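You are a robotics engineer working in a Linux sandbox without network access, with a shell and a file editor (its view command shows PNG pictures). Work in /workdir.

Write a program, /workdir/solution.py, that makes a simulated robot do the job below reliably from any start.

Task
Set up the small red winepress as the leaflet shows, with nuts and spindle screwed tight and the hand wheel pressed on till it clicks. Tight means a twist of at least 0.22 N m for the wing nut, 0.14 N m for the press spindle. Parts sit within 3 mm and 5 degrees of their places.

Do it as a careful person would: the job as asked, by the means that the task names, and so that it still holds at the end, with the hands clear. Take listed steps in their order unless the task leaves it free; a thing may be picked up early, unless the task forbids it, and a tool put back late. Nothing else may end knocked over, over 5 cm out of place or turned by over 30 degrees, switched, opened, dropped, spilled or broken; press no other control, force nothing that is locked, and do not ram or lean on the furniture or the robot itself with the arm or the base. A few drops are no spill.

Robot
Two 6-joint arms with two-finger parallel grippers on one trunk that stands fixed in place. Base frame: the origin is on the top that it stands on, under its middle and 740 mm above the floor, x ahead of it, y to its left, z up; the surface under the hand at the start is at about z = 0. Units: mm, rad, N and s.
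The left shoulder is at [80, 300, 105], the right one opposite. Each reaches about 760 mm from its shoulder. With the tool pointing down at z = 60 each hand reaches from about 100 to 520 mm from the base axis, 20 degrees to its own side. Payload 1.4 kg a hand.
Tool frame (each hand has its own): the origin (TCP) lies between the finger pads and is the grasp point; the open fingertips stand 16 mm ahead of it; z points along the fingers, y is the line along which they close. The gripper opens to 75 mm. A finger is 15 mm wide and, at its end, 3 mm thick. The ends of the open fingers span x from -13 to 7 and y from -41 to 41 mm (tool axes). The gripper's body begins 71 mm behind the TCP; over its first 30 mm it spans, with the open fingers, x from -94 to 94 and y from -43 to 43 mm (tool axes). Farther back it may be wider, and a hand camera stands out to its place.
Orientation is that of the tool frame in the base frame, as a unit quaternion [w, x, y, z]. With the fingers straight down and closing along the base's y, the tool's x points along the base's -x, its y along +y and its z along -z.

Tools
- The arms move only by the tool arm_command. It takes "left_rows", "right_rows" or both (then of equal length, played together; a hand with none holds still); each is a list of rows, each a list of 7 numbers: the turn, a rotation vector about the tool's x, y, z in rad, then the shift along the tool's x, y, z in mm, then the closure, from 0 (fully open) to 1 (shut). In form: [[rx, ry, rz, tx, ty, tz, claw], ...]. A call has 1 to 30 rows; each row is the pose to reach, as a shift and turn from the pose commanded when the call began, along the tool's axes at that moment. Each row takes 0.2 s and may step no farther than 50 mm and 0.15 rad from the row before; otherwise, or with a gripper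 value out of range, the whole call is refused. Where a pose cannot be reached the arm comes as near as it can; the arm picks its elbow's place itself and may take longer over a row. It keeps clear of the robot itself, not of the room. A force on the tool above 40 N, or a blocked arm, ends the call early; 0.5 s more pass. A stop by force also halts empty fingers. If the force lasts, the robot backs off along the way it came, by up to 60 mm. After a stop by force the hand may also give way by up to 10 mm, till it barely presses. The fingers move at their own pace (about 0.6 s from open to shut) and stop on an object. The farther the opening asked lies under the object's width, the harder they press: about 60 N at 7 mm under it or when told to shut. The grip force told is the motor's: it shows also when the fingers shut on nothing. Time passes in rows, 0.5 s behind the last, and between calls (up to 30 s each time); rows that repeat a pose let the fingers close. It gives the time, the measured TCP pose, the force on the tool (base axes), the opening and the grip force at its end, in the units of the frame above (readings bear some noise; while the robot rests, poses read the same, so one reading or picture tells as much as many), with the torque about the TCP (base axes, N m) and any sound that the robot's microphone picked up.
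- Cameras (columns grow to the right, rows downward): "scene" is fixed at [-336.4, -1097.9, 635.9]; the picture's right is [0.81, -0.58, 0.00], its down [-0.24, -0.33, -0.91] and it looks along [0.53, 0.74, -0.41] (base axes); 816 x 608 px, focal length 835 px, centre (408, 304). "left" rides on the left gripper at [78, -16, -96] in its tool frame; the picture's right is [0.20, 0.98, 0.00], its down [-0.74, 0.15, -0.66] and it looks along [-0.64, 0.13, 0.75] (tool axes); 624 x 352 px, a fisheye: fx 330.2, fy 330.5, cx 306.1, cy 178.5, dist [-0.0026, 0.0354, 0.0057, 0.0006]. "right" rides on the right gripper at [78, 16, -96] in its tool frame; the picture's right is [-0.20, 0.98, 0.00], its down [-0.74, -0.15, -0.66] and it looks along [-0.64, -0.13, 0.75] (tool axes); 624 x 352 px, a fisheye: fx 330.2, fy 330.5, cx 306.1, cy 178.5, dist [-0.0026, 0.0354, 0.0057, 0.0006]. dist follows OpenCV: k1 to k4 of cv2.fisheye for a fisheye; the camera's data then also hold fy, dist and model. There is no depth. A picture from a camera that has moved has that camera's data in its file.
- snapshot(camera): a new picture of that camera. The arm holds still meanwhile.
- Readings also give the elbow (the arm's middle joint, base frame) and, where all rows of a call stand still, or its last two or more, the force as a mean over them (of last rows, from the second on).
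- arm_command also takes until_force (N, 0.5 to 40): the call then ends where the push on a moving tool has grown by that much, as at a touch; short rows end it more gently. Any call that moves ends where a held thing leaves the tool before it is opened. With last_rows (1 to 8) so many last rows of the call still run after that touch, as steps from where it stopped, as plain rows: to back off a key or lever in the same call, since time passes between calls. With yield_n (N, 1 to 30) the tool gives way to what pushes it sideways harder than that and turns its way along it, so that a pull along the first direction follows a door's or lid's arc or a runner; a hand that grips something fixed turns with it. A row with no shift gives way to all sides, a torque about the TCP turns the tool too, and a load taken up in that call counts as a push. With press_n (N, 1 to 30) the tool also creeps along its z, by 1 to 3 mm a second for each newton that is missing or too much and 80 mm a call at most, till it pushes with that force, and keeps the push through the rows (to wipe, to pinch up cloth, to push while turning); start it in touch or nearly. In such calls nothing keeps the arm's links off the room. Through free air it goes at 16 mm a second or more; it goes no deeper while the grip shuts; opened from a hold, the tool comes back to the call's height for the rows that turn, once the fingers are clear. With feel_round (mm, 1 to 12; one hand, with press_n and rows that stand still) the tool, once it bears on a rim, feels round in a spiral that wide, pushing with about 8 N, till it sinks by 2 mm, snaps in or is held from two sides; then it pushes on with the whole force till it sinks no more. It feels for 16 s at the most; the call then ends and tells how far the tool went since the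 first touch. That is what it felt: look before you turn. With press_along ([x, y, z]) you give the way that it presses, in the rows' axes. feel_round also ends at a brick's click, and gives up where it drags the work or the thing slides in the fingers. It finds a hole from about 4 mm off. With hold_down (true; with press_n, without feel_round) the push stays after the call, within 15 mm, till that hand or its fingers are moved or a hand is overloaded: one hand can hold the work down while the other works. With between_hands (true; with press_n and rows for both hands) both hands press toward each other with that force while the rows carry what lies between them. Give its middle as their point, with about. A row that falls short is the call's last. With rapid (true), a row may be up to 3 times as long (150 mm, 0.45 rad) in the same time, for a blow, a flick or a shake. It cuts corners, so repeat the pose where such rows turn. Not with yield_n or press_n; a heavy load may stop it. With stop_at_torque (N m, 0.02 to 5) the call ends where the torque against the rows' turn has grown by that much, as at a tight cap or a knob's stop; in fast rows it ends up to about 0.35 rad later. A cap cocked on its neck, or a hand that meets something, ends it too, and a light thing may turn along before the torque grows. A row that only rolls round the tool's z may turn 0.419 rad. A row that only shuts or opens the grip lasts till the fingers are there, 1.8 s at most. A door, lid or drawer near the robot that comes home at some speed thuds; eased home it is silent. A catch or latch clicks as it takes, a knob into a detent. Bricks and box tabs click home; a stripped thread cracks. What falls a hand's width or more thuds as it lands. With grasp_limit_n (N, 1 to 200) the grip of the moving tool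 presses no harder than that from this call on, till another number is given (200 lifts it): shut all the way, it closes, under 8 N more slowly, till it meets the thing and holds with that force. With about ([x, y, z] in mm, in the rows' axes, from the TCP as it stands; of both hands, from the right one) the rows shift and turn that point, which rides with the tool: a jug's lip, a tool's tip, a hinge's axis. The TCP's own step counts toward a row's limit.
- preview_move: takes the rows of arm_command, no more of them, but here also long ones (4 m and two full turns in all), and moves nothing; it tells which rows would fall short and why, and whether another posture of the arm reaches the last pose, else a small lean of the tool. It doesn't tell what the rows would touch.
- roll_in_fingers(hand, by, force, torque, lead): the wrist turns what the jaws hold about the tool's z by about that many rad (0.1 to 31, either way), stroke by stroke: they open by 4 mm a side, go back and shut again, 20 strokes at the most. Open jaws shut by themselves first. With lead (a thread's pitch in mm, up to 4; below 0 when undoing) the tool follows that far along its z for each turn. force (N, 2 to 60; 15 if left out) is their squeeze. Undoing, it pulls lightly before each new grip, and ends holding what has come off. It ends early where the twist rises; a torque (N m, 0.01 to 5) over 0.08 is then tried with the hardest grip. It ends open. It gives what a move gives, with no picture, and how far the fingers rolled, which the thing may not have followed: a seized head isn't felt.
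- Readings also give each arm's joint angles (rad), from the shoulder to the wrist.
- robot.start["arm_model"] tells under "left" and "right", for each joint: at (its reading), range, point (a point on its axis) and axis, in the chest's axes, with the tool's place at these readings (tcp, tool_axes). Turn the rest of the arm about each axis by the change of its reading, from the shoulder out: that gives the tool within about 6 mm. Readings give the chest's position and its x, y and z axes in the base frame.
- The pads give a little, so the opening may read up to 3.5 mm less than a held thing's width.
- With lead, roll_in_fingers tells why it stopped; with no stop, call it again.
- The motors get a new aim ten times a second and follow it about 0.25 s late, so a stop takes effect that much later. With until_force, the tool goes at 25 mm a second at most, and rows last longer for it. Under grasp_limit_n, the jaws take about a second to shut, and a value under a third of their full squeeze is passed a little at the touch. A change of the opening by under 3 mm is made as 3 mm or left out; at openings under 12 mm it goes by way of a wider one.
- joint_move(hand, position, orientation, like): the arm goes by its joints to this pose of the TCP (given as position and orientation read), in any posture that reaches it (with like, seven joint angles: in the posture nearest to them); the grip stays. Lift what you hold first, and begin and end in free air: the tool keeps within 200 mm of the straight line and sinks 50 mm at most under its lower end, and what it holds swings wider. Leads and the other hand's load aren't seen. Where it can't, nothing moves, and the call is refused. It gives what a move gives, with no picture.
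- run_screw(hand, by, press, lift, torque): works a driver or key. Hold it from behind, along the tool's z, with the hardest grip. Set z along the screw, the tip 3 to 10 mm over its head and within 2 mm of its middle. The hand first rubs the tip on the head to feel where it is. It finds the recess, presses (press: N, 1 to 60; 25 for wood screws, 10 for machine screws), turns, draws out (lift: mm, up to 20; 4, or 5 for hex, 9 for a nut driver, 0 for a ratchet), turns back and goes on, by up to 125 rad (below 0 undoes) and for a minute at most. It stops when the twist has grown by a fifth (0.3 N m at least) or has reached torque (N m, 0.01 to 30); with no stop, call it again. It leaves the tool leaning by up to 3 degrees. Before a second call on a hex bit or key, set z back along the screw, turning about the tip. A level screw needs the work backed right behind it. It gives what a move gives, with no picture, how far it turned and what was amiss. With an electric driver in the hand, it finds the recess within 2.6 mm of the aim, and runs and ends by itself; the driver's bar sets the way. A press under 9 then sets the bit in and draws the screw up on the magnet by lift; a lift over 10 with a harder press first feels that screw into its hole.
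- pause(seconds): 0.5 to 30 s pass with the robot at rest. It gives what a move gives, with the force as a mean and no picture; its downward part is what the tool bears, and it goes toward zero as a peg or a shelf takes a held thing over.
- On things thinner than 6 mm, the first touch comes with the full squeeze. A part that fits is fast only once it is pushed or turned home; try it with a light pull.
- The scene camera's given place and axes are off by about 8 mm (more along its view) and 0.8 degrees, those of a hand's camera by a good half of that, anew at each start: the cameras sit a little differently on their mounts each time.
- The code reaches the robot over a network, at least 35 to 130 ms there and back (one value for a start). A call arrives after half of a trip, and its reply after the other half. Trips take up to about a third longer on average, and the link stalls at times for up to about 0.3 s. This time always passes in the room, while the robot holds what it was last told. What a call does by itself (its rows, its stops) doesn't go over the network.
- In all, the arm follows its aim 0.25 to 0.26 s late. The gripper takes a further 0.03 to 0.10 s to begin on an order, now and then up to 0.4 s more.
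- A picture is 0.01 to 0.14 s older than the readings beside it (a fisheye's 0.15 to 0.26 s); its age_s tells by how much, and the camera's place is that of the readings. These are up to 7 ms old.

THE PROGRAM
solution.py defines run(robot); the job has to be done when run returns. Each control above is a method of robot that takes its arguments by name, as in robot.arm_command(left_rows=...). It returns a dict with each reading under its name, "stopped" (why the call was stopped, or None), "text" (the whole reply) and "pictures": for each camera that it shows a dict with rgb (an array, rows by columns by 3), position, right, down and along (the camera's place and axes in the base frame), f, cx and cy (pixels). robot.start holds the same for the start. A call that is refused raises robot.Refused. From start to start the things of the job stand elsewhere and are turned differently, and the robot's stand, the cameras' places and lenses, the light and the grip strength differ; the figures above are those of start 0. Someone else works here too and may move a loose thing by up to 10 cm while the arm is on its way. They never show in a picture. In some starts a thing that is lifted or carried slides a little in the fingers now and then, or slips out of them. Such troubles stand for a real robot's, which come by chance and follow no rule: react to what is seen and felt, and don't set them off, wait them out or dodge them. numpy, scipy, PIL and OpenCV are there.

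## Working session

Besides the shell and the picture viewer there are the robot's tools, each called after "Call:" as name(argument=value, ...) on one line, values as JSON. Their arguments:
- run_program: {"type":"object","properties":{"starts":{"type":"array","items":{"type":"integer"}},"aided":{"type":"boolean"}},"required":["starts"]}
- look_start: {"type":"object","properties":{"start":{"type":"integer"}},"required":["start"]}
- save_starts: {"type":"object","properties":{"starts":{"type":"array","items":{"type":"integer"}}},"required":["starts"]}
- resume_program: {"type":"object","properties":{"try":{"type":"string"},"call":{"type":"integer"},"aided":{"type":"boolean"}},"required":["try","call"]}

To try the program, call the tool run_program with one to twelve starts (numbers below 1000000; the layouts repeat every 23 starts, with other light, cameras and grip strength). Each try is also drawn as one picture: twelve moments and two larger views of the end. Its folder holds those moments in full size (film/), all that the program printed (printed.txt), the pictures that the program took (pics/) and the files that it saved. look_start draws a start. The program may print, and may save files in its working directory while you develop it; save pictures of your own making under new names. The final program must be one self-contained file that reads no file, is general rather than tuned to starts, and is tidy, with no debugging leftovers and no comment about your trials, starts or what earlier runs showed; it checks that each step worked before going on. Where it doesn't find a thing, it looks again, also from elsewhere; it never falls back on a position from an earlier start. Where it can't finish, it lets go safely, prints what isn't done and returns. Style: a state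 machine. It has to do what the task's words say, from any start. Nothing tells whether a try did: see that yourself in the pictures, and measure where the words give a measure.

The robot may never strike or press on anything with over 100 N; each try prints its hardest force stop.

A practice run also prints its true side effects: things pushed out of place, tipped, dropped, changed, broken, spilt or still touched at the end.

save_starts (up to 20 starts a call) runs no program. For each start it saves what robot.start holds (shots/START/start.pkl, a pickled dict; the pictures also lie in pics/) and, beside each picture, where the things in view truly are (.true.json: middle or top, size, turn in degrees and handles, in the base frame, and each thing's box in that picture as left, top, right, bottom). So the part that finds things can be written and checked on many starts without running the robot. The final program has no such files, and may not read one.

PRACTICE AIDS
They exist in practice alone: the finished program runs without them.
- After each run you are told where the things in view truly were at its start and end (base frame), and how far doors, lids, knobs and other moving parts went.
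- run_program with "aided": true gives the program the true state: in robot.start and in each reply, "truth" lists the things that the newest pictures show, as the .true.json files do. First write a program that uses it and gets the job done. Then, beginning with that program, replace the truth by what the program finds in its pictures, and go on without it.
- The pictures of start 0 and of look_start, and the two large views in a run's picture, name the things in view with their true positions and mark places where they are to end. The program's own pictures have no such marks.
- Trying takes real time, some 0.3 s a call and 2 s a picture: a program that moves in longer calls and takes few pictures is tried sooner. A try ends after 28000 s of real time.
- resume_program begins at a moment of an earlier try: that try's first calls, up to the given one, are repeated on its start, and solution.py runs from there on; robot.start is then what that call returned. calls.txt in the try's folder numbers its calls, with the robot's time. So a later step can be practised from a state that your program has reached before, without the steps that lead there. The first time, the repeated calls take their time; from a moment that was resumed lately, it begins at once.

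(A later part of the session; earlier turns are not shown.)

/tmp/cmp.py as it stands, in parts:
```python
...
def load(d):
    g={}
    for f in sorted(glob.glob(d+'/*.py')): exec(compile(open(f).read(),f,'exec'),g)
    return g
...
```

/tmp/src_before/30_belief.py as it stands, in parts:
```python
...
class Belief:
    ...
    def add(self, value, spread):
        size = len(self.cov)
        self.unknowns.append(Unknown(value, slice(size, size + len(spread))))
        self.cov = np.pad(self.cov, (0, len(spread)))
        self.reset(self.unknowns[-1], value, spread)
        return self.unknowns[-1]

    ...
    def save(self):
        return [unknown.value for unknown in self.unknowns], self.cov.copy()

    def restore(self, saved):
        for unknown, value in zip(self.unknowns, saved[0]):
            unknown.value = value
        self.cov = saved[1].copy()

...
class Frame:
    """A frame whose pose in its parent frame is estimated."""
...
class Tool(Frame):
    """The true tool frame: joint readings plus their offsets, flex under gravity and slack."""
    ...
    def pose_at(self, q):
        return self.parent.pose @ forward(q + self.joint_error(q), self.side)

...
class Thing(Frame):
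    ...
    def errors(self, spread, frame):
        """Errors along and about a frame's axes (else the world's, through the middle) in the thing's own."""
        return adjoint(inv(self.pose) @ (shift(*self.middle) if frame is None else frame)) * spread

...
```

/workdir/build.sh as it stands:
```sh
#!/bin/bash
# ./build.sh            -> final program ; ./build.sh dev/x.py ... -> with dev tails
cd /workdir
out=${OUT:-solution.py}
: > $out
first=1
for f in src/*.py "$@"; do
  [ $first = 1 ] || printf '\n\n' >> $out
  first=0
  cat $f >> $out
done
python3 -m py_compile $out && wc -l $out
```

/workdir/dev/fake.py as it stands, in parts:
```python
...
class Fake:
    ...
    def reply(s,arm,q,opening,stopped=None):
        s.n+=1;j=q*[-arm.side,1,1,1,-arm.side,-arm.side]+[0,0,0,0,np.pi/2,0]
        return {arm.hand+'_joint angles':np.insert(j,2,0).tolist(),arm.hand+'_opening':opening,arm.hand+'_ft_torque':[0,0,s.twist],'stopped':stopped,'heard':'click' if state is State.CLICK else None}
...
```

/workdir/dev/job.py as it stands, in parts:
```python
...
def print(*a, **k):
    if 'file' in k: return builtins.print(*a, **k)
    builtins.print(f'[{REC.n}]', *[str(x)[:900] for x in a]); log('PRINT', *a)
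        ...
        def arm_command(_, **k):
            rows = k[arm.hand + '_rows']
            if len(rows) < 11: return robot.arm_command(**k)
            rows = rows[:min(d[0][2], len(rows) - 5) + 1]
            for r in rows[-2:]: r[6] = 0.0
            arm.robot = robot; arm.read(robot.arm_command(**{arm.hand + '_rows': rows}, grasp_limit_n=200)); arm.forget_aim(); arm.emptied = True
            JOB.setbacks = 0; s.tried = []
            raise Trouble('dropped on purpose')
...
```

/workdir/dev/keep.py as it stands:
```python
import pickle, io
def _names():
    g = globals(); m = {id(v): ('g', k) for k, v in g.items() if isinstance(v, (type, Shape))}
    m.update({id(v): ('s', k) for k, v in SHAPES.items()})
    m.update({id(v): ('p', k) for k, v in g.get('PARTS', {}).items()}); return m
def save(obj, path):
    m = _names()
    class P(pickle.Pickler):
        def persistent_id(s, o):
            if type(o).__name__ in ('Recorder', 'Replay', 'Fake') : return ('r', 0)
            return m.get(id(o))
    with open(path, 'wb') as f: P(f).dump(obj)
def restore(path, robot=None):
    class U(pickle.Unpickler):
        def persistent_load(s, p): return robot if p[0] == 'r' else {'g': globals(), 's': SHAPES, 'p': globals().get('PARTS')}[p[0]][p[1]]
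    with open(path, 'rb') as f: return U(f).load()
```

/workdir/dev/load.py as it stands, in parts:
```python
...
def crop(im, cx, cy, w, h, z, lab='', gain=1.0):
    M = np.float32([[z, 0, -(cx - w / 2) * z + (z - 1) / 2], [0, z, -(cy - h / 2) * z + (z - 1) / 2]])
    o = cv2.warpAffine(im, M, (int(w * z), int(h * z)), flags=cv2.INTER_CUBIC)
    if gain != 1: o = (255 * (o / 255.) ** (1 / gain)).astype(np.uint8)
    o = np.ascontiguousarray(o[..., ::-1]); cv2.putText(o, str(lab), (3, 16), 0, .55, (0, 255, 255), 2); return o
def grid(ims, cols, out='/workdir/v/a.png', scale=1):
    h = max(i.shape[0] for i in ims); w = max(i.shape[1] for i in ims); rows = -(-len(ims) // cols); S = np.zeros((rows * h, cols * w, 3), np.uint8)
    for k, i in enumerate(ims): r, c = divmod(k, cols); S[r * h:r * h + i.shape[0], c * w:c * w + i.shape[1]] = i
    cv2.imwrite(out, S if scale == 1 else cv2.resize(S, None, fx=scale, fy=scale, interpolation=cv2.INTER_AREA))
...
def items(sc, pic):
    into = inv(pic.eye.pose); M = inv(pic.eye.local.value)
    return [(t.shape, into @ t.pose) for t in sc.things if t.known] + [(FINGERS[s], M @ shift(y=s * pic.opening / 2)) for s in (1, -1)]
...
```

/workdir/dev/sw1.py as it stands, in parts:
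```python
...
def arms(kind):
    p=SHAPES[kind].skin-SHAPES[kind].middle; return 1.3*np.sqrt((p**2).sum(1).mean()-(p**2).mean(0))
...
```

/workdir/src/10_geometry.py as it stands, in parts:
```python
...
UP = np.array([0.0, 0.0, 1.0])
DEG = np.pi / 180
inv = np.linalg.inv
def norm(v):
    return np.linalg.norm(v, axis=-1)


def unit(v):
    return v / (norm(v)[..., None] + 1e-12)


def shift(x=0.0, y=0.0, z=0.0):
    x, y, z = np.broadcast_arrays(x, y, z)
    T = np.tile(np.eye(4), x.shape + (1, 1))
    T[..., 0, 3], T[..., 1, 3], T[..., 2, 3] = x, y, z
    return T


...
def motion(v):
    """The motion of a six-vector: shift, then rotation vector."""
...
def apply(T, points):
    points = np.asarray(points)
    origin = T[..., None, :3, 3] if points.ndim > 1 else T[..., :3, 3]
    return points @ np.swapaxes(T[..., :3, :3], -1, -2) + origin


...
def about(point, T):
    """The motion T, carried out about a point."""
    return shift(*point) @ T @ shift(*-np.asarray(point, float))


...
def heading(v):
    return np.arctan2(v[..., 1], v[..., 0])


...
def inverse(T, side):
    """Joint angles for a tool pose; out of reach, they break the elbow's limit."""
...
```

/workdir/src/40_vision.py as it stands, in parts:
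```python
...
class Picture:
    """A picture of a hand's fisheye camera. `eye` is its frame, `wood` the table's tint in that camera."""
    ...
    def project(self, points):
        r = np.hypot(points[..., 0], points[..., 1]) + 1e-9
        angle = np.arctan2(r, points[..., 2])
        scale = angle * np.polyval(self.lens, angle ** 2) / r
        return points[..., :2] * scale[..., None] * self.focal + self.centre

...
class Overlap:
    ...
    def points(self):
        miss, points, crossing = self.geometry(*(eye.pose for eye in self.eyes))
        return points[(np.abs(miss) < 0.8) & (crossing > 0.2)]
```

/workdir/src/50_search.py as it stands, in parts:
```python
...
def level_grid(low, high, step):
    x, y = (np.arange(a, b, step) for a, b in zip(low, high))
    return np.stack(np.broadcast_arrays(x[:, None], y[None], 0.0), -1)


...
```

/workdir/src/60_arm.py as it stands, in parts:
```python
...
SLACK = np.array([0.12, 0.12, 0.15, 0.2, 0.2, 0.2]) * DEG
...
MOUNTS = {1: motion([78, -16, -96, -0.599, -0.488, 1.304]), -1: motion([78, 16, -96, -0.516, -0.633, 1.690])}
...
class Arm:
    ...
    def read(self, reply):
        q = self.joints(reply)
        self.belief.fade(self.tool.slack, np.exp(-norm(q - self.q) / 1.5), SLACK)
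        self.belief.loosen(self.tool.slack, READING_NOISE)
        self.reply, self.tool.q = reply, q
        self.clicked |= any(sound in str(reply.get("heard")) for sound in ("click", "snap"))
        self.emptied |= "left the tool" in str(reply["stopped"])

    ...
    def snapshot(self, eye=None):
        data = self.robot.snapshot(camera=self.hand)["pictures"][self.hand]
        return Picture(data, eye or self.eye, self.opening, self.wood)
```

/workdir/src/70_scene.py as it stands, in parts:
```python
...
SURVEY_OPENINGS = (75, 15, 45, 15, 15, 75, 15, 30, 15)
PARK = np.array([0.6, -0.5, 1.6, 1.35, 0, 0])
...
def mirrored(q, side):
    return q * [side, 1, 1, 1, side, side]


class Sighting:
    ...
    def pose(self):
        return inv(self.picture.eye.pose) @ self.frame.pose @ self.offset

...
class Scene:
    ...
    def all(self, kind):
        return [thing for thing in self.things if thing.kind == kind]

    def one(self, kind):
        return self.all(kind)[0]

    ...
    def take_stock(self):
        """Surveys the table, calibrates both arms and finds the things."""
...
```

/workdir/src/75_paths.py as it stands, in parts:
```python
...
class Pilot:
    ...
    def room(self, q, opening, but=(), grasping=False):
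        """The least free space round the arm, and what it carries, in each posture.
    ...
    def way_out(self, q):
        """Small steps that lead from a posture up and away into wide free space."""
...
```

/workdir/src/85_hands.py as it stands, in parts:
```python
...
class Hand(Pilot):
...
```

```bash
cd /workdir && grep -n "class Picture" -A22 src/40_vision.py; cat > dev/plain.py <<'E'
# rebuilds the survey of a plain run from its pictures
exec(open('/workdir/dev/load.py').read())
import json, os
def picdata(path):
    d=json.load(open(path[:-4]+'.json')); d['rgb']=np.ascontiguousarray(cv2.imread(path)[...,::-1]); return d
def q_of(d, side):
    T=np.eye(4); T[:3,:3]=Rotation.from_matrix(np.array([d['right'],d['down'],d['along']]).T).as_matrix(); T[:3,3]=d['position']
    return inverse(T@inv(MOUNTS[side]),side)
def plain_scene(run):
    files=sorted(glob.glob(f'/workdir/runs/{run}/pics/*.png'),key=lambda f:int(os.path.basename(f).split('_')[0]))
    files=[f for f in files if not os.path.basename(f).startswith('000')]
    R=types.SimpleNamespace(start={h+'_joint angles':[0,0.4,0,1.3,1.4,1.57,0] for h in('left','right')}|{h+'_opening':75 for h in('left','right')})
    sc=Scene(R); pics=[]
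    for arm,fs in zip(sc.arms,(files[:9],files[9:18])):
        for f,o in zip(fs,SURVEY_OPENINGS):
            d=picdata(f); q=q_of(d,arm.side)
            tool=Tool(arm.tool.parent,arm.side,arm.tool.errors,sc.belief.add(np.zeros(6),SLACK),q)
            pics.append(Picture(d,Frame(sc.belief,tool,arm.eye.local),o,arm.wood))
        arm.tool.q=mirrored(PARK,arm.side)
    sc.survey=lambda: pics
    cal=sc.calibrate
    def c(p): sc.overlaps=cal(p); sc.pts=np.concatenate([o.points() for o in sc.overlaps]); return sc.overlaps
    sc.calibrate=c
    sc.take_stock(); del sc.survey, sc.calibrate
    return sc,pics,files[18:]
E
cat > /tmp/a.py <<'E'
exec(open('/workdir/dev/plain.py').read())
sc,pics,rest=plain_scene('029_start162')
for t in sc.things:
    if t.kind in('leaflet','nut','press','spindle'): print(t.kind,t.known,t.pose[:3,3],heading(t.pose[:3,0])/DEG)
L=sc.one('leaflet'); print(apply(L.pose,np.array([[0,-211,0],[0,211,0.]])))
import pickle; 
arm=sc.arms[1]; ims=[]
for f in rest[-4:-2]:
    d=picdata(f); arm.tool.q=q_of(d,-1); p=Picture(d,arm.eye,62,arm.wood); im=crop(d['rgb'],312,176,624,352,1)
    for t in sc.things:
        if t.kind in('leaflet','nut','spindle') and t.known:
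            E=t.shape.ends; P=(E[:,:1]+(E[:,1:]-E[:,:1])*np.linspace(0,1,60 if t.kind=='leaflet' else 3)[:,None]).reshape(-1,3)
            for u,v in p.project(apply(inv(arm.eye.pose)@t.pose,P)): cv2.circle(im,(int(u),int(v)),0,(0,255,0))
    ims.append(im)
grid(ims,2,'/tmp/m.png')
H=Hand(sc,arm)
for j in ([0.482,1.045,0.536,0.892,1.487,-0.183],[0.471,1.058,0.541,1.047,1.471,-0.213],[0.475,1.038,0.609,1.11,1.473,-0.227]):
    q=(np.array(j)-[0,0,0,0,np.pi/2,0])*[1,1,1,1,1,1]; arm.tool.q=q; arm.reply['right_opening']=61.9
    for s in (False,True):
        sc.searching=s; path=H.way_out(q)
        print(s,'room',H.room(path,61.9).round()); print(arm.tool.pose_at(path)[::3,:3,3].round().tolist()); print(path[-1])
E
export OMP_NUM_THREADS=1 OPENBLAS_NUM_THREADS=1; time python3 /tmp/a.py
```

```text
60:class Picture:
61-    """A picture of a hand's fisheye camera. `eye` is its frame, `wood` the table's tint in that camera."""
62-
63-    def __init__(self, data, eye, opening, wood):
64-        self.rgb, self.eye, self.opening, self.wood = data["rgb"], eye, opening, wood
65-        self.focal = np.array([data["f"], data["fy"]])
66-        self.centre = np.array([data["cx"], data["cy"]])
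67-        self.lens = np.r_[np.asarray(data["dist"], float)[::-1], 1]
68-        self.size = np.array(self.rgb.shape[1::-1])
69-        self.gx, self.gy, self.noise = colour_gradients(self.rgb)
70-        self.unblotted, self.screens = np.ones(self.noise.shape, np.float32), []
71-        self.place_gripper()
72-
73-    def place_gripper(self):
74-        self.gripper = apply(inv(self.eye.local.value), gripper_triangles(self.opening))
75-
76-    def project(self, points):
77-        r = np.hypot(points[..., 0], points[..., 1]) + 1e-9
78-        angle = np.arctan2(r, points[..., 2])
79-        scale = angle * np.polyval(self.lens, angle ** 2) / r
80-        return points[..., :2] * scale[..., None] * self.focal + self.centre
81-
82-    def rays(self, uv):
press True [340.08 236.08   0.01] -1.0222707997868754
nut True [279.44  42.66   8.3 ] -89.75620537654862
nut True [569.23 -45.41   8.3 ] 129.88303761212913
spindle True [411.89  46.63   6.83] 104.67550292158498
leaflet True [540.02 234.9    0.  ] -1.0
[[536.34  23.93   0.  ]
 [543.7  445.87   0.  ]]
False room [23. 28.]
[[580.0, -39.0, 62.0]]
[ 0.47  1.03  0.54  0.9  -0.09 -0.19]
True room [ 9. 11. 12. 14. 15. 17. 18. 20. 21. 23. 24. 25. 27. 28.]
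[[580.0, -39.0, 62.0], [575.0, -41.0, 87.0], [566.0, -46.0, 109.0], [556.0, -51.0, 131.0], [545.0, -56.0, 151.0]]
[ 0.48  0.91  0.39  1.17 -0.08 -0.18]
False room [25. 28.]
[[548.0, -60.0, 44.0]]
[ 0.47  1.08  0.46  1.11 -0.1  -0.21]
True room [ 5.  7.  9. 10. 12. 13. 15. 16. 18. 19. 20. 22. 23. 25. 26. 27. 28.]
[[548.0, -60.0, 44.0], [544.0, -62.0, 69.0], [535.0, -66.0, 92.0], [525.0, -71.0, 113.0], [514.0, -76.0, 134.0], [503.0, -82.0, 154.0]]
[ 0.47  0.88  0.39  1.38 -0.1  -0.21]
False room [14. 22. 28.]
[[524.0, -70.0, 33.0]]
[ 0.47  1.08  0.46  1.22 -0.1  -0.23]
True room [ 3.  5.  6.  8. 10. 11. 13. 14. 16. 17. 19. 20. 21. 23. 24. 25. 27. 28. 28.]
[[524.0, -70.0, 33.0], [522.0, -71.0, 59.0], [513.0, -75.0, 82.0], [504.0, -80.0, 104.0], [493.0, -85.0, 125.0], [482.0, -91.0, 145.0], [471.0, -96.0, 164.0]]
[ 0.47  0.86  0.39  1.5  -0.1  -0.23]
real	0m50.164s
user	0m47.475s
sys	0m1.544s
```

View /tmp/m.png

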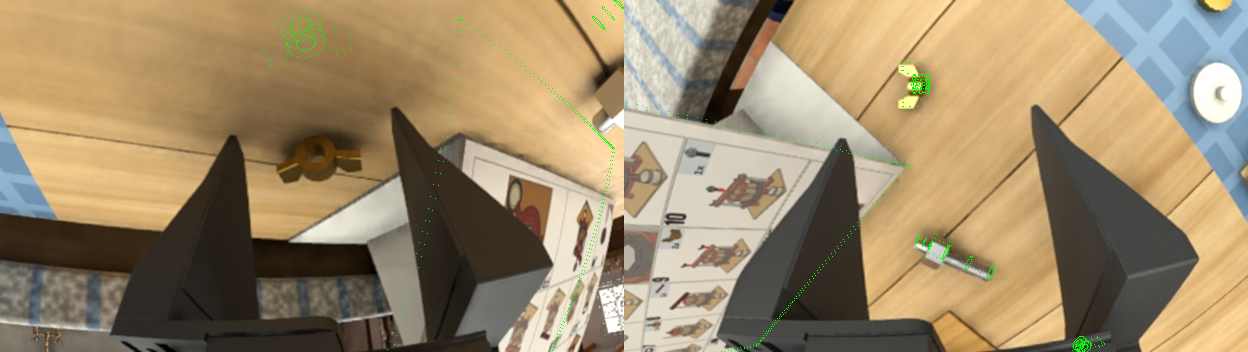

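```bash
cd /workdir && ls runs/031_start162 runs/031_start162/film runs/032_start162/film; python3 - <<'E'
from PIL import Image
out=Image.new('RGB',(1280,1200))
for i,r in enumerate(['031','032','030']):
    im=Image.open(f'/workdir/runs/{r}_start162/film.png').convert('RGB'); print(im.size)
    out.paste(im.crop((0,im.size[1]-400,1280,im.size[1])),(0,400*i))
out.save('/tmp/m.png')
E
```

```text
runs/031_start162:
calls.txt
film
film.png
printed.txt
solution.py

runs/031_start162/film:
00_0s.png
01_40s.png
02_89s.png
03_170s.png
04_247s.png
05_349s.png
06_547s.png
07_760s.png
08_945s.png
09_1105s.png
10_1360s.png
11_1564s.png

runs/032_start162/film:
00_1559s.png
01_1559s.png
02_1559s.png
03_1559s.png
04_1559s.png
05_1559s.png
06_1570s.png
07_1570s.png
08_1570s.png
09_1570s.png
10_1570s.png
11_1570s.png
(1280, 1000)
(1280, 1000)
(1280, 1000)
```

View /tmp/m.png

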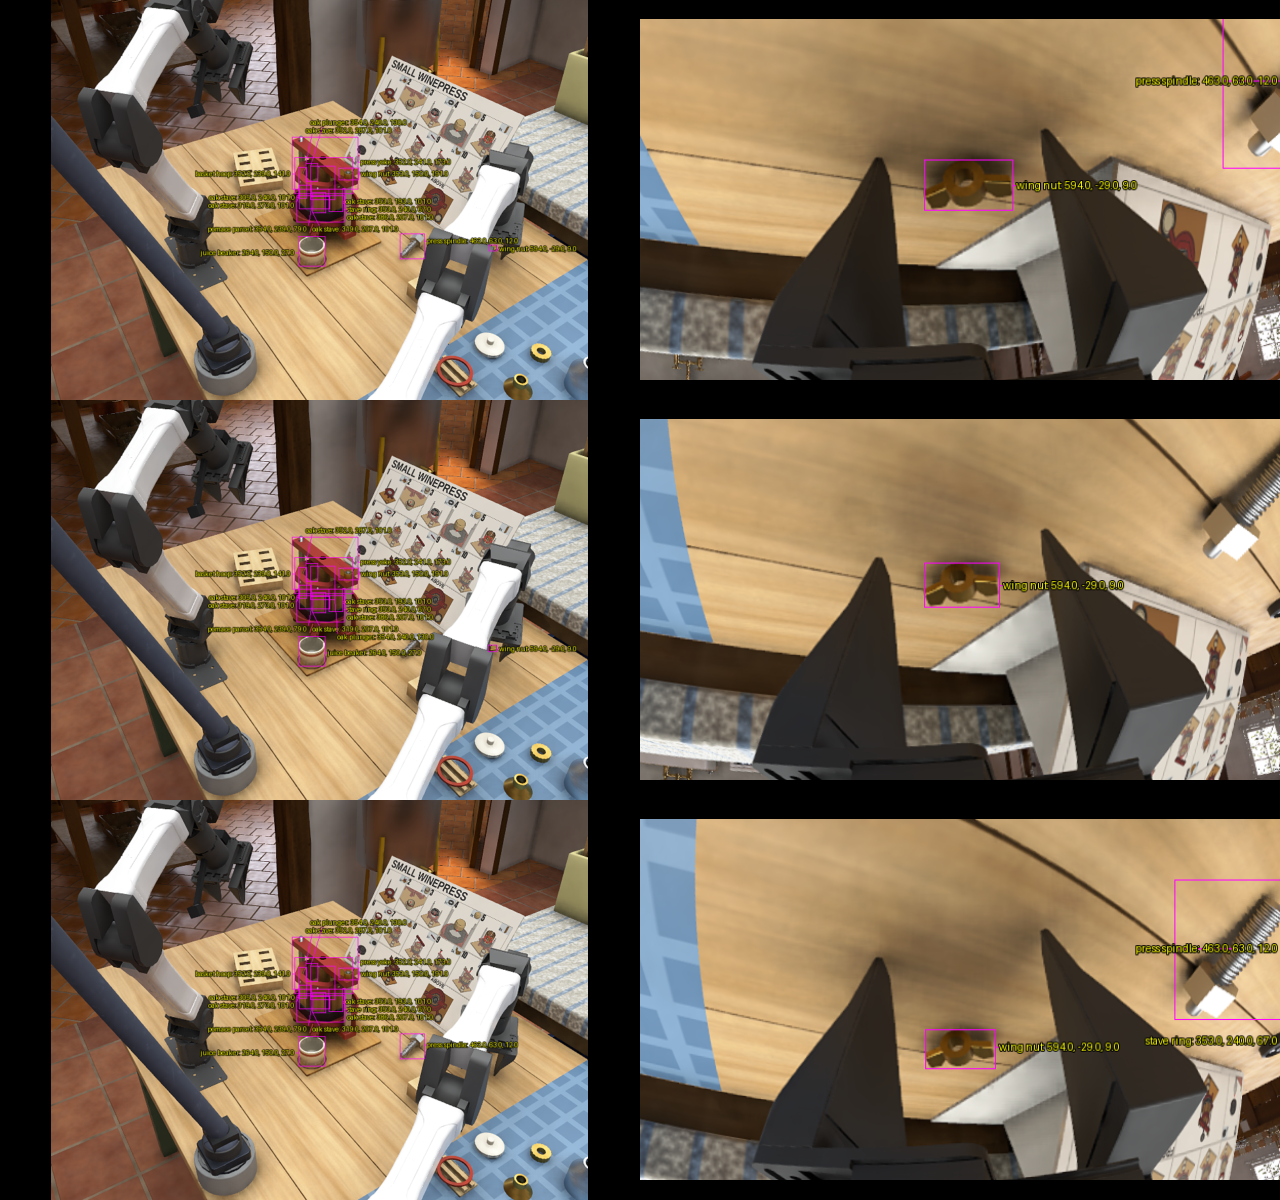

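```bash
cd /workdir && cat > /tmp/b.py <<'E'
exec(open('/workdir/dev/plain.py').read())
exec(open('/workdir/dev/keep.py').read())
sc,pics,rest=plain_scene('029_start162')
save(sc,'/tmp/sc162.pkl')
E
sed -i "s/R=types.SimpleNamespace(start=\(.*\))$/R=type('Fake',(),{})(); R.start=\1/" dev/plain.py; export OMP_NUM_THREADS=1 OPENBLAS_NUM_THREADS=1; python3 /tmp/b.py; cat > /tmp/c.py <<'E'
exec(open('/workdir/dev/plain.py').read())
exec(open('/workdir/dev/keep.py').read())
from scipy.optimize import least_squares
sc=restore('/tmp/sc162.pkl'); arm=sc.arms[1]
print('errors',arm.tool.errors.value[:6]/DEG, arm.tool.errors.value[6:]*1000)
nut=sc.all('nut')[1]; sp=sc.one('spindle'); L=sc.one('leaflet')
P=np.array([apply(nut.pose,11*UP),apply(sp.pose,56*UP),apply(L.pose,np.array([0,-211.,0]))]); print(P)
for f,uv in (('runs/029_start162/pics/685_right.png',[(318,153),(622,92),(460,133)]),('runs/030_start162/pics/694_right.png',[(311,216),(558,168),(408,213)])):
    d=picdata(f); arm.tool.q=q=q_of(d,-1); p=Picture(d,arm.eye,62,arm.wood)
    def res(x):
        return np.r_[(p.project(apply(inv(arm.tool.pose_at(q+x)@arm.eye.local.value),P))-uv).ravel()/5, x/0.2]
    r=least_squares(res,np.zeros(6)); print(q, r.x/DEG, r.fun[:6], arm.tool.pose_at(q+r.x)[:3,3], arm.pose[:3,3])
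E
python3 /tmp/c.py; grep -n "class Tool" -A52 src/30_belief.py
```

```text
errors [-1.25 -0.19  1.72  5.17 -1.17 -0.3 ] [ 0.    0.95  0.94  7.3  15.22 13.06]
[[577.67 -38.36   8.3 ]
 [465.66  60.71  13.66]
 [536.34  23.93   0.  ]]
[ 0.48  1.04  0.56  0.88 -0.08 -0.18] [1.98 0.86 2.4  6.91 7.09 3.99] [-0.19  0.49 -0.2   0.43  0.39 -0.95] [545.34 -54.93  32.47] [579.55 -39.43  61.55]
[ 0.47  1.03  0.64  1.1  -0.1  -0.23] [ 5.17 -0.79 -0.58  5.58 11.67  9.15] [-1.52  1.05 -1.27  0.95  2.78 -2.01] [492.35 -66.75  36.85] [519.71 -73.02  27.42]
94:class Tool(Frame):
95-    """The true tool frame: joint readings plus their offsets, flex under gravity and slack."""
96-
97-    def __init__(self, base, side, errors, slack, q):
98-        super().__init__(base.belief, base, None)
99-        self.side, self.errors, self.slack, self.q = side, errors, slack, q
100-
101-    def joint_error(self, q):
102-        offset, flex = self.errors.value.reshape(2, 6)
103-        return offset + flex * gravity_torque(q) + self.slack.value
104-
105-    def frames(self, q):
106-        return self.parent.pose @ np.array(links(q + self.joint_error(q), self.side))
107-
108-    def pose_at(self, q):
109-        return self.parent.pose @ forward(q + self.joint_error(q), self.side)
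110-
111-    def joints_for(self, pose):
112-        """The joint readings at which the tool truly has this pose."""
113-        true = inverse(inv(self.parent.pose) @ pose, self.side)
114-        return true - self.joint_error(true - self.joint_error(true))
115-
116-    @property
117-    def pose(self):
118-        return self.pose_at(self.q)
119-
120-    def jacobian(self):
121-        columns = jacobian(self.frames(self.q), np.zeros(3)).T
122-        G = self.parent.jacobian()
123-        G[:, self.errors.at] = np.c_[columns, columns * gravity_torque(self.q)]
124-        G[:, self.slack.at] = columns
125-        return G
126-
127-
128-class Thing(Frame):
129-    """A part, lying on the table, seated on another part or held by a tool."""
130-
131-    def __init__(self, belief, kind):
132-        super().__init__(belief, None, belief.add(np.eye(4), np.zeros(6)))
133-        self.kind, self.shape = kind, SHAPES[kind]
134-        self.found = self.seated = False
135-        self.missed_at, self.ruled_out = [], []
136-
137-    @property
138-    def known(self):
139-        return self.found and getattr(self.parent, "known", True)
140-
141-    @property
142-    def root(self):
143-        """The thing at the bottom of the pile that this one is in."""
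144-        return self.parent.root if isinstance(self.parent, Thing) else self
145-
146-    @property
```

```bash
cd /workdir && cat > /tmp/d.py <<'E'
exec(open('/workdir/dev/plain.py').read())
exec(open('/workdir/dev/keep.py').read())
sc=restore('/tmp/sc162.pkl'); arm=sc.arms[1]
ims=[]
g=level_grid((380,-250),(800,170),0.8)
for f in ('runs/029_start162/pics/699_right.png','runs/029_start162/pics/685_right.png','runs/030_start162/pics/694_right.png'):
    d=picdata(f); arm.tool.q=q=q_of(d,-1); p=Picture(d,arm.eye,62,arm.wood)
    P=apply(inv(arm.eye.pose),g); uv=p.project(P)
    im=cv2.remap(d['rgb'],np.float32(uv),None,cv2.INTER_LINEAR)[...,::-1].copy(); ims.append(im); print(arm.eye.pose[:3,3], g[0,0],g[-1,0],g[0,-1])
grid(ims,3,'/tmp/m.png')
E
export OMP_NUM_THREADS=1 OPENBLAS_NUM_THREADS=1; python3 /tmp/d.py
```

```text
[515.19 -87.84 280.17] [ 380. -250.    0.] [ 799.2 -250.     0. ] [380.  169.2   0. ]
[486.52 -97.78 104.5 ] [ 380. -250.    0.] [ 799.2 -250.     0. ] [380.  169.2   0. ]
[ 444.13 -126.79  100.23] [ 380. -250.    0.] [ 799.2 -250.     0. ] [380.  169.2   0. ]
```

View /tmp/m.png

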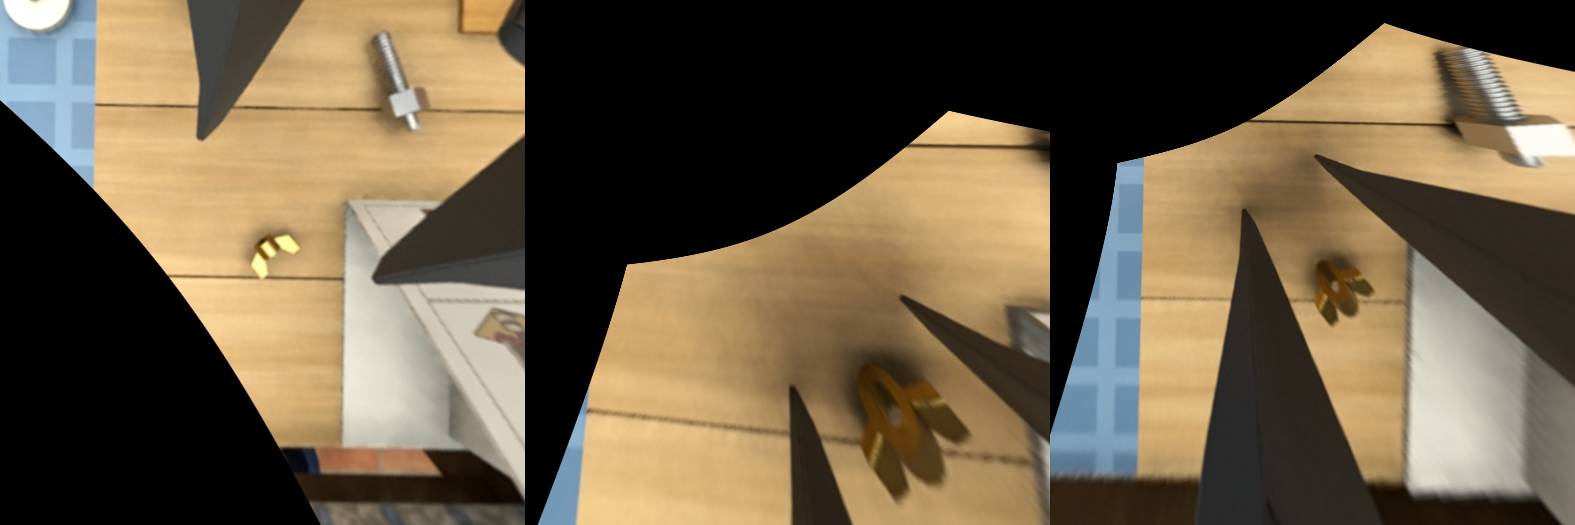

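```bash
cd /workdir && cat > /tmp/e.py <<'E'
exec(open('/workdir/dev/plain.py').read())
exec(open('/workdir/dev/keep.py').read())
from scipy.optimize import least_squares
sc=restore('/tmp/sc162.pkl'); arm=sc.arms[1]
W=lambda c,r: np.array([380+0.8*r,-250+0.8*c,0])
def line(a,b): a,b=W(*a),W(*b); n=unit(np.cross(b-a,UP)); return a,n
p1,p2,cl,lf,far=line((98,104),(500,112)),line((170,275),(340,279)),line((97,5),(94,180)),line((347,205),(343,440)),line((290,447),(450,448))
cases={'runs/029_start162/pics/685_right.png':[(p1,390,145),(p1,500,146),(p2,65,409),(p2,250,430),(p2,500,462),(cl,65,400),(cl,55,520),(lf,483,305),(line((347,200),(450,202)),483,305)],
'runs/030_start162/pics/694_right.png':[(p1,205,122),(p1,390,124),(p2,95,298),(p2,350,301),(cl,93,160),(cl,88,470),(lf,360,250),(lf,355,480),(far,10,476),(far,340,485)]}
for f,obs in cases.items():
    d=picdata(f); arm.tool.q=q=q_of(d,-1); E=arm.eye.pose
    rays=unit(apply(inv(E),np.array([W(c,r) for _,c,r in obs])))
    def lines(T):
        R=rays@T[:3,:3].T; P=T[:3,3]-R*(T[2,3]/R[:,2:]); return np.array([(p-l[0])@l[1]/norm(p-T[:3,3])*330 for p,(l,_,_) in zip(P,obs)])
    r=least_squares(lambda x: lines(shift(*x[:3])@about(E[:3,3],motion(np.r_[0,0,0,x[3:]]))@E),np.zeros(6)); print('free',r.x[:3],r.x[3:]/DEG,r.fun)
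    r=least_squares(lambda x: np.r_[lines(arm.tool.pose_at(q+x)@arm.eye.local.value),x/0.3],np.zeros(6)); print('joints',q,r.x/DEG,r.fun[:len(obs)],arm.tool.pose_at(q+r.x)[:3,3],arm.pose[:3,3])
E
export OMP_NUM_THREADS=1 OPENBLAS_NUM_THREADS=1; python3 /tmp/e.py
```

```text
free [-23.4   -6.18 -30.67] [-3.08  4.16 -1.11] [-1.11 -0.19  0.79 -0.87  0.01 -1.44  1.1   0.57  1.84]
joints [ 0.48  1.04  0.56  0.88 -0.08 -0.18] [ 0.6  -4.53 16.21 -6.57  1.58  1.07] [-1.09 -0.19  0.81 -0.89 -0.04 -1.4   1.07  0.55  1.89] [553.8  -49.99  21.21] [579.55 -39.43  61.55]
free [-11.     0.1   -4.45] [-0.27  0.08 -0.33] [ 0.82 -0.66  1.03 -2.92 -0.2   0.94 -1.14  1.34 -0.94  1.82]
joints [ 0.47  1.03  0.64  1.1  -0.1  -0.23] [ 0.53 -4.22  9.03 -4.69  0.4   0.8 ] [ 0.83 -0.66  1.05 -2.92 -0.2   0.94 -1.15  1.35 -0.94  1.8 ] [508.91 -73.7   22.62] [519.71 -73.02  27.42]
```

```bash
cd /workdir && cat > solution.py <<'E'
import numpy as np
from scipy.spatial.transform import Rotation
def run(robot):
    def show(tag, r):
        print(tag, r["t"], r["right_position"], r["right_joint angles"], r["right_force"], r["stopped"], [k for k in r if "reach" in k])
        robot.snapshot(camera="right")
    r = robot.pause(seconds=2); show("pause", r); robot.snapshot(camera="scene")
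    w, x, y, z = r["right_orientation"]; R = Rotation.from_quat([x, y, z, w]).as_matrix()
    c = 1 - 61.9 / 75
    for tag, d in (("up", [0, 0, 25]), ("up", [0, 0, 25]), ("back", [-22, -11, 0]), ("back", [-22, -11, 0]), ("fwd", [44, 22, 0])):
        s = R.T @ np.array(d, float)
        r = robot.arm_command(right_rows=[[0, 0, 0, *(s * k / 6), c] for k in (1, 2, 3, 4, 5, 6, 6, 6)]); show(tag, r)
E
```

```text
(no output)
```

Call:
resume_program(try="029_start162", call=625)

```text
start 162: the program ran to its end; ended at 1577 s after 13 calls; force stops 0; side effects: none; picture: runs/033_start162/film.png
truly, at the start (base frame, mm): juice beaker middle [139.0, 94.0, 20.0], turned 93.0 degrees; stave ring middle [488.0, 545.0, 11.0], turned -90.0 degrees; oak stave middle [320.0, 591.0, 51.0], turned -109.0 degrees; oak stave middle [305.0, 550.0, 51.0], turned -109.0 degrees; oak stave middle [291.0, 510.0, 51.0], turned -109.0 degrees; oak stave middle [277.0, 469.0, 51.0], turned -109.0 degrees; oak stave middle [374.0, 572.0, 51.0], turned -109.0 degrees; oak stave middle [360.0, 531.0, 51.0], turned -109.0 degrees; oak stave middle [346.0, 491.0, 51.0], turned -109.0 degrees; oak stave middle [332.0, 450.0, 51.0], turned -109.0 degrees; basket hoop middle [539.0, 709.0, 9.0], turned -86.0 degrees; pomace parcel middle [284.0, -93.0, 18.0], turned 60.0 degrees; oak plunger middle [525.0, -130.0, 33.0], turned -93.0 degrees; press yoke middle [120.0, 477.0, 7.0], turned -154.0 degrees; wing nut middle [285.0, 47.0, 9.0], turned -89.0 degrees; wing nut middle [594.0, -29.0, 9.0], turned 130.0 degrees
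truly, at the end (base frame, mm): juice beaker middle [264.0, 150.0, 27.0], turned 17.0 degrees; stave ring middle [353.0, 240.0, 67.0], turned 135.0 degrees; oak stave middle [353.0, 193.0, 101.0], turned -90.0 degrees; oak stave middle [319.0, 207.0, 101.0], turned -135.0 degrees; oak stave middle [400.0, 240.0, 101.0], turned 180.0 degrees; oak stave middle [386.0, 207.0, 101.0], turned -45.0 degrees; oak stave middle [352.0, 287.0, 101.0], turned -90.0 degrees; oak stave middle [386.0, 273.0, 101.0], turned -135.0 degrees; oak stave middle [305.0, 240.0, 101.0], turned 180.0 degrees; oak stave middle [319.0, 273.0, 101.0], turned -46.0 degrees; basket hoop middle [352.0, 239.0, 141.0], turned -135.0 degrees; pomace parcel middle [354.0, 239.0, 79.0], turned 113.0 degrees; oak plunger middle [354.0, 240.0, 130.0], turned -12.0 degrees; press yoke middle [352.0, 241.0, 173.0], turned -90.0 degrees; wing nut middle [353.0, 150.0, 191.0], turned 145.0 degrees; wing nut middle [594.0, -29.0, 9.0], turned 130.0 degrees
pause 1566.8 [596.8, -12.3, 78.8] [0.482, 1.045, 0.0, 0.536, 0.892, 1.487, -0.183] [-3.7, -2.3, -1.6] None []
up 1568.4 [588.1, -17.5, 48.2] [0.483, 1.063, 0.0, 0.597, 0.887, 1.492, -0.192] [3.2, 0.9, 0.5] stopped in row 5 (right hand): the arm was blocked (hand on something outside); the commanded pose is now the measured one ['right hand out of reach, approached as far as the arm can']
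up 1570.4 [573.5, -25.4, 50.5] [0.483, 1.061, 0.0, 0.564, 0.988, 1.492, -0.192] [-0.4, 0.4, 3.5] stopped in row 7 (right hand): the arm was blocked (hand on something outside); the commanded pose is now the measured one []
back 1572.7 [551.8, -36.3, 49.3] [0.483, 0.888, 0.0, 0.89, 0.846, 1.492, -0.192] [3.1, 2.1, 1.2] None []
back 1574.9 [529.5, -47.3, 50.8] [0.485, 0.754, 0.0, 1.121, 0.752, 1.492, -0.19] [2.2, 0.7, 0.4] None []
fwd 1577.2 [581.7, -21.5, 74.8] [0.483, 1.016, 0.0, 0.581, 0.942, 1.492, -0.192] [-4.0, -2.1, 0.5] None []
```

```bash
cd /workdir && ./build.sh && cmp solution.py v/solution_028.py && echo restored; ls runs/033_start162/pics | grep png
```

```text
3048 solution.py
restored
688_right.png
689_scene.png
691_right.png
693_right.png
695_right.png
697_right.png
699_right.png
```

```bash
cd /workdir && cat > /tmp/d.py <<'E'
exec(open('/workdir/dev/plain.py').read())
exec(open('/workdir/dev/keep.py').read())
sc=restore('/tmp/sc162.pkl'); arm=sc.arms[1]
ims=[]
g=level_grid((380,-250),(800,170),1.1)
for f in sorted(glob.glob('runs/033_start162/pics/*right.png')):
    d=picdata(f); arm.tool.q=q=q_of(d,-1); p=Picture(d,arm.eye,62,arm.wood)
    P=apply(inv(arm.eye.pose),g); uv=p.project(P)
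    im=cv2.remap(d['rgb'],np.float32(uv),None,cv2.INTER_LINEAR)[...,::-1].copy(); 
    for r in (107,277,446): cv2.line(im,(0,int(r*.8/1.1)),(400,int(r*.8/1.1)),(0,255,0))
    for c in (95,345): cv2.line(im,(int(c*.8/1.1),0),(int(c*.8/1.1),400),(0,255,0))
    ims.append(im); print(q,arm.pose[:3,3])
grid(ims,3,'/tmp/m.png')
E
export OMP_NUM_THREADS=1 OPENBLAS_NUM_THREADS=1; python3 /tmp/d.py; python3 - <<'E'
import pickle,glob
for f in sorted(glob.glob('/workdir/shots/*/start.pkl'))[:2]:
    s=pickle.load(open(f,'rb')); print(f,[ (j['range']) for j in s['arm_model']['right']['joints']] if 'joints' in s['arm_model']['right'] else s['arm_model']['right'])
E
```

```text
[ 0.48  1.03  0.56  0.88 -0.08 -0.18] [578.82 -39.33  60.84]
[ 0.48  1.06  0.6   0.89 -0.08 -0.19] [568.72 -45.29  29.97]
[ 0.48  1.06  0.58  0.99 -0.08 -0.19] [553.2  -53.09  34.54]
[ 0.48  0.88  0.9   0.84 -0.08 -0.19] [530.8  -63.72  35.75]
[ 0.48  0.75  1.13  0.75 -0.08 -0.19] [507.79 -74.63  37.9 ]
[ 0.48  1.01  0.6   0.94 -0.08 -0.19] [563.03 -48.43  57.28]
/workdir/shots/0/start.pkl {'at': [0.00925, 0.45483, 0.0, 1.28526, 1.42175, 1.55753, 0.00803], 'range': [[-2.58309, 3.01942], [-1.53589, 2.05949], [0.0, 0.0], [0.03491, 3.05433], [-1.53589, 1.53589], [0.03491, 3.10669], [-2.05949, 2.05949]], 'point': [[60.0, -300.0, -40.9], [80.0, -299.8, 0.0], [80.0, -299.8, 0.0], [196.0, -298.7, 237.2], [447.6, -296.4, 255.0], [485.6, -296.0, 180.2], [445.3, -295.9, 145.8]], 'axis': [[0.0, 0.0, 1.0], [-0.0093, 1.0, 0.0], [0.0, 0.0, 0.0], [-0.0093, 1.0, 0.0], [-0.0093, 1.0, 0.0], [-0.9998, -0.0093, 0.0204], [-0.0205, 0.013, -0.9997]], 'slides': [False, False, False, False, False, False, False], 'tcp': [398.7, -294.3, 15.7], 'tool_axes': [[-0.9998, -0.0013, 0.0205], [-0.001, 0.9999, 0.013], [-0.0205, 0.013, -0.9997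]]}
/workdir/shots/1/start.pkl {'at': [0.00908, 0.41504, 0.0, 1.28526, 1.41808, 1.56032, 0.01117], 'range': [[-2.58309, 3.01942], [-1.53589, 2.05949], [0.0, 0.0], [0.03491, 3.05433], [-1.53589, 1.53589], [0.03491, 3.10669], [-2.05949, 2.05949]], 'point': [[60.0, -300.0, -40.9], [80.0, -299.8, 0.0], [80.0, -299.8, 0.0], [186.4, -298.8, 241.6], [437.1, -296.6, 269.5], [478.3, -296.2, 196.4], [439.7, -296.2, 160.2]], 'axis': [[0.0, 0.0, 1.0], [-0.009, 1.0, 0.0], [0.0, 0.0, 0.0], [-0.009, 1.0, 0.0], [-0.009, 1.0, 0.0], [-0.9997, -0.009, -0.0231], [0.023, 0.0107, -0.9997]], 'slides': [False, False, False, False, False, False, False], 'tcp': [398.7, -294.7, 28.2], 'tool_axes': [[-0.9997, 0.0021, -0.023], [0.0019, 0.9999, 0.0107], [0.023, 0.0107, -0.9997]]}
```

View /tmp/m.png

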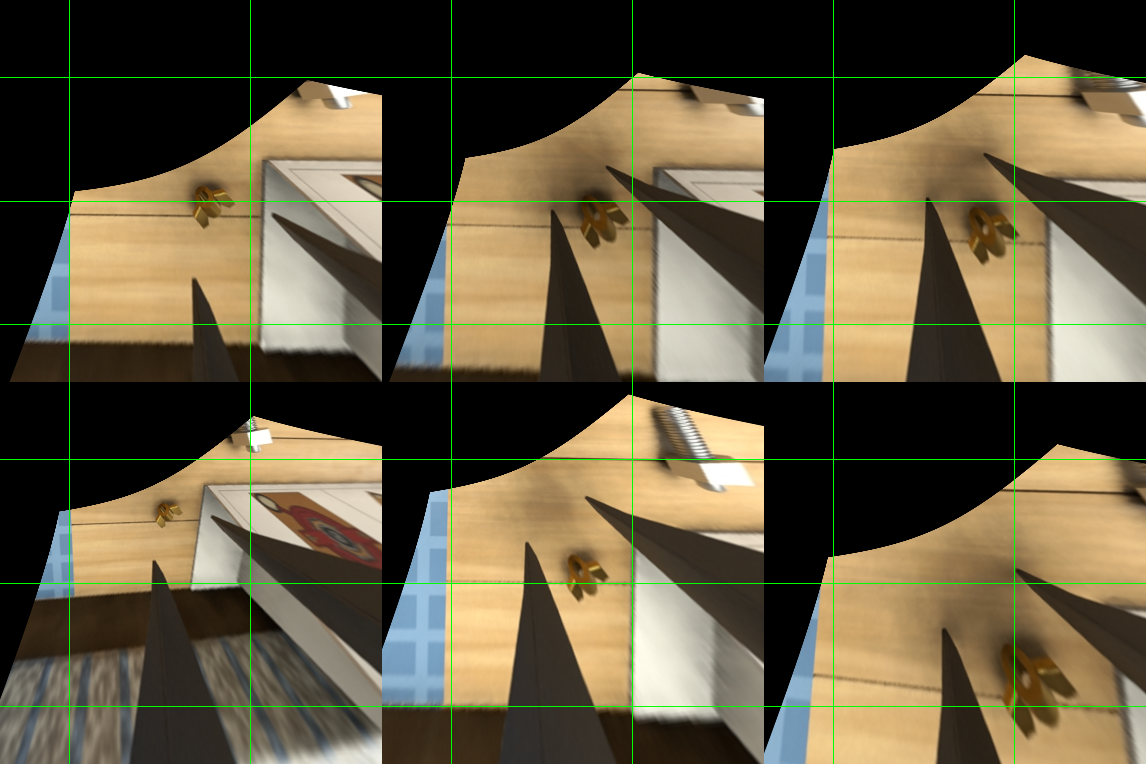

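```bash
cd /workdir && cat > solution.py <<'E'
import numpy as np, time, cv2
def run(robot):
    def look():
        r = robot.snapshot(camera="right"); p = r["pictures"]["right"]; im = p["rgb"].astype(float)
        col = im[:, 275:300].mean(1); dark = np.flatnonzero(col.sum(1) < 130)
        rows = im[:, 255:290].mean((1, 2)); edge = int(np.argmin(np.diff(rows[150:])) + 150)
        print(r.get("t"), p.get("age_s"), "edge", edge, np.round(p["position"], 1), r.get("right_joint angles"), r.get("right_force"))
    for k in range(16):
        look(); time.sleep(0.08)
    for wait in (3, 3, 5):
        time.sleep(wait)
        for k in range(5):
            look(); time.sleep(0.1)
E
```

```text
(no output)
```

Call:
resume_program(try="029_start162", call=625)

```text
start 162: the program ran to its end; ended at 1580 s after 31 calls; force stops 0; side effects: none; picture: runs/034_start162/film.png
truly, at the start (base frame, mm): juice beaker middle [139.0, 94.0, 20.0], turned 93.0 degrees; stave ring middle [488.0, 545.0, 11.0], turned -90.0 degrees; oak stave middle [320.0, 591.0, 51.0], turned -109.0 degrees; oak stave middle [305.0, 550.0, 51.0], turned -109.0 degrees; oak stave middle [291.0, 510.0, 51.0], turned -109.0 degrees; oak stave middle [277.0, 469.0, 51.0], turned -109.0 degrees; oak stave middle [374.0, 572.0, 51.0], turned -109.0 degrees; oak stave middle [360.0, 531.0, 51.0], turned -109.0 degrees; oak stave middle [346.0, 491.0, 51.0], turned -109.0 degrees; oak stave middle [332.0, 450.0, 51.0], turned -109.0 degrees; basket hoop middle [539.0, 709.0, 9.0], turned -86.0 degrees; pomace parcel middle [284.0, -93.0, 18.0], turned 60.0 degrees; oak plunger middle [525.0, -130.0, 33.0], turned -93.0 degrees; press yoke middle [120.0, 477.0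, 7.0], turned -154.0 degrees; wing nut middle [285.0, 47.0, 9.0], turned -89.0 degrees; wing nut middle [594.0, -29.0, 9.0], turned 130.0 degrees
truly, at the end (base frame, mm): juice beaker middle [264.0, 150.0, 27.0], turned 17.0 degrees; stave ring middle [353.0, 240.0, 67.0], turned 135.0 degrees; oak stave middle [353.0, 193.0, 101.0], turned -90.0 degrees; oak stave middle [319.0, 207.0, 101.0], turned -135.0 degrees; oak stave middle [400.0, 240.0, 101.0], turned 180.0 degrees; oak stave middle [386.0, 207.0, 101.0], turned -45.0 degrees; oak stave middle [352.0, 287.0, 101.0], turned -90.0 degrees; oak stave middle [386.0, 273.0, 101.0], turned -135.0 degrees; oak stave middle [305.0, 240.0, 101.0], turned 180.0 degrees; oak stave middle [319.0, 273.0, 101.0], turned -46.0 degrees; basket hoop middle [352.0, 239.0, 141.0], turned -135.0 degrees; pomace parcel middle [354.0, 239.0, 79.0], turned 113.0 degrees; oak plunger middle [354.0, 240.0, 130.0], turned -12.0 degrees; press yoke middle [352.0, 241.0, 173.0], turned -90.0 degrees; wing nut middle [353.0, 150.0, 191.0], turned 145.0 degrees; wing nut middle [594.0, -29.0, 9.0], turned 130.0 degrees
None 0.238 edge 239 [491.5 -75.1 105. ] None None
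None 0.242 edge 232 [491.5 -75.1 105.1] None None
None 0.236 edge 222 [491.5 -75.1 105.1] None None
None 0.221 edge 306 [491.5 -75.1 105. ] None None
None 0.248 edge 300 [491.5 -75.  105.1] None None
None 0.232 edge 293 [491.5 -75.  105. ] None None
None 0.226 edge 286 [491.5 -75.  105. ] None None
None 0.243 edge 280 [491.3 -75.1 104.5] None None
None 0.227 edge 276 [491.3 -75.1 104.5] None None
None 0.221 edge 276 [491.3 -75.1 104.5] None None
None 0.248 edge 276 [491.3 -75.1 104.5] None None
None 0.232 edge 276 [491.4 -75.1 104.5] None None
None 0.227 edge 277 [491.3 -75.1 104.4] None None
None 0.231 edge 277 [491.3 -75.  104.4] None None
None 0.248 edge 277 [491.3 -75.  104.4] None None
None 0.232 edge 277 [491.3 -75.  104.4] None None
None 0.239 edge 277 [491.1 -74.8 104. ] None None
None 0.23 edge 277 [491.1 -74.8 104. ] None None
None 0.234 edge 277 [491.1 -74.8 104. ] None None
None 0.248 edge 277 [491.1 -74.8 104. ] None None
None 0.229 edge 277 [491.1 -74.8 104. ] None None
None 0.222 edge 278 [490.8 -74.4 103.4] None None
None 0.246 edge 278 [490.8 -74.4 103.4] None None
None 0.25 edge 278 [490.8 -74.3 103.4] None None
None 0.249 edge 278 [490.8 -74.3 103.4] None None
None 0.219 edge 278 [490.8 -74.3 103.3] None None
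None 0.245 edge 279 [491.5 -73.9 103.3] None None
None 0.226 edge 279 [491.5 -73.9 103.3] None None
None 0.24 edge 279 [491.5 -73.9 103.3] None None
None 0.244 edge 279 [491.5 -73.9 103.3] None None
None 0.225 edge 279 [491.5 -73.9 103.2] None None
```

```bash
cd /workdir && ./build.sh && cmp solution.py v/solution_028.py && echo restored
```

```text
3048 solution.py
restored
```

```bash
cd /workdir && cat runs/034_start162/calls.txt | tail -32 | head -18 | tr '\n' '|'; python3 - <<'E'
import glob,cv2,numpy as np
fs=sorted(glob.glob('/workdir/runs/034_start162/pics/*right.png'))[:12]
ims=[cv2.imread(f)[:,230:390] for f in fs]
cv2.imwrite('/tmp/m.png',np.hstack(ims))
E
```

```text
625 1564.3 s arm_command|626 1564.3 s snapshot|627 1564.5 s snapshot|628 1564.7 s snapshot|629 1564.8 s snapshot|630 1565.0 s snapshot|631 1565.1 s snapshot|632 1565.3 s snapshot|633 1565.4 s snapshot|634 1565.6 s snapshot|635 1565.7 s snapshot|636 1565.9 s snapshot|637 1566.0 s snapshot|638 1566.2 s snapshot|639 1566.4 s snapshot|640 1566.5 s snapshot|641 1566.7 s snapshot|642 1569.8 s snapshot|
```

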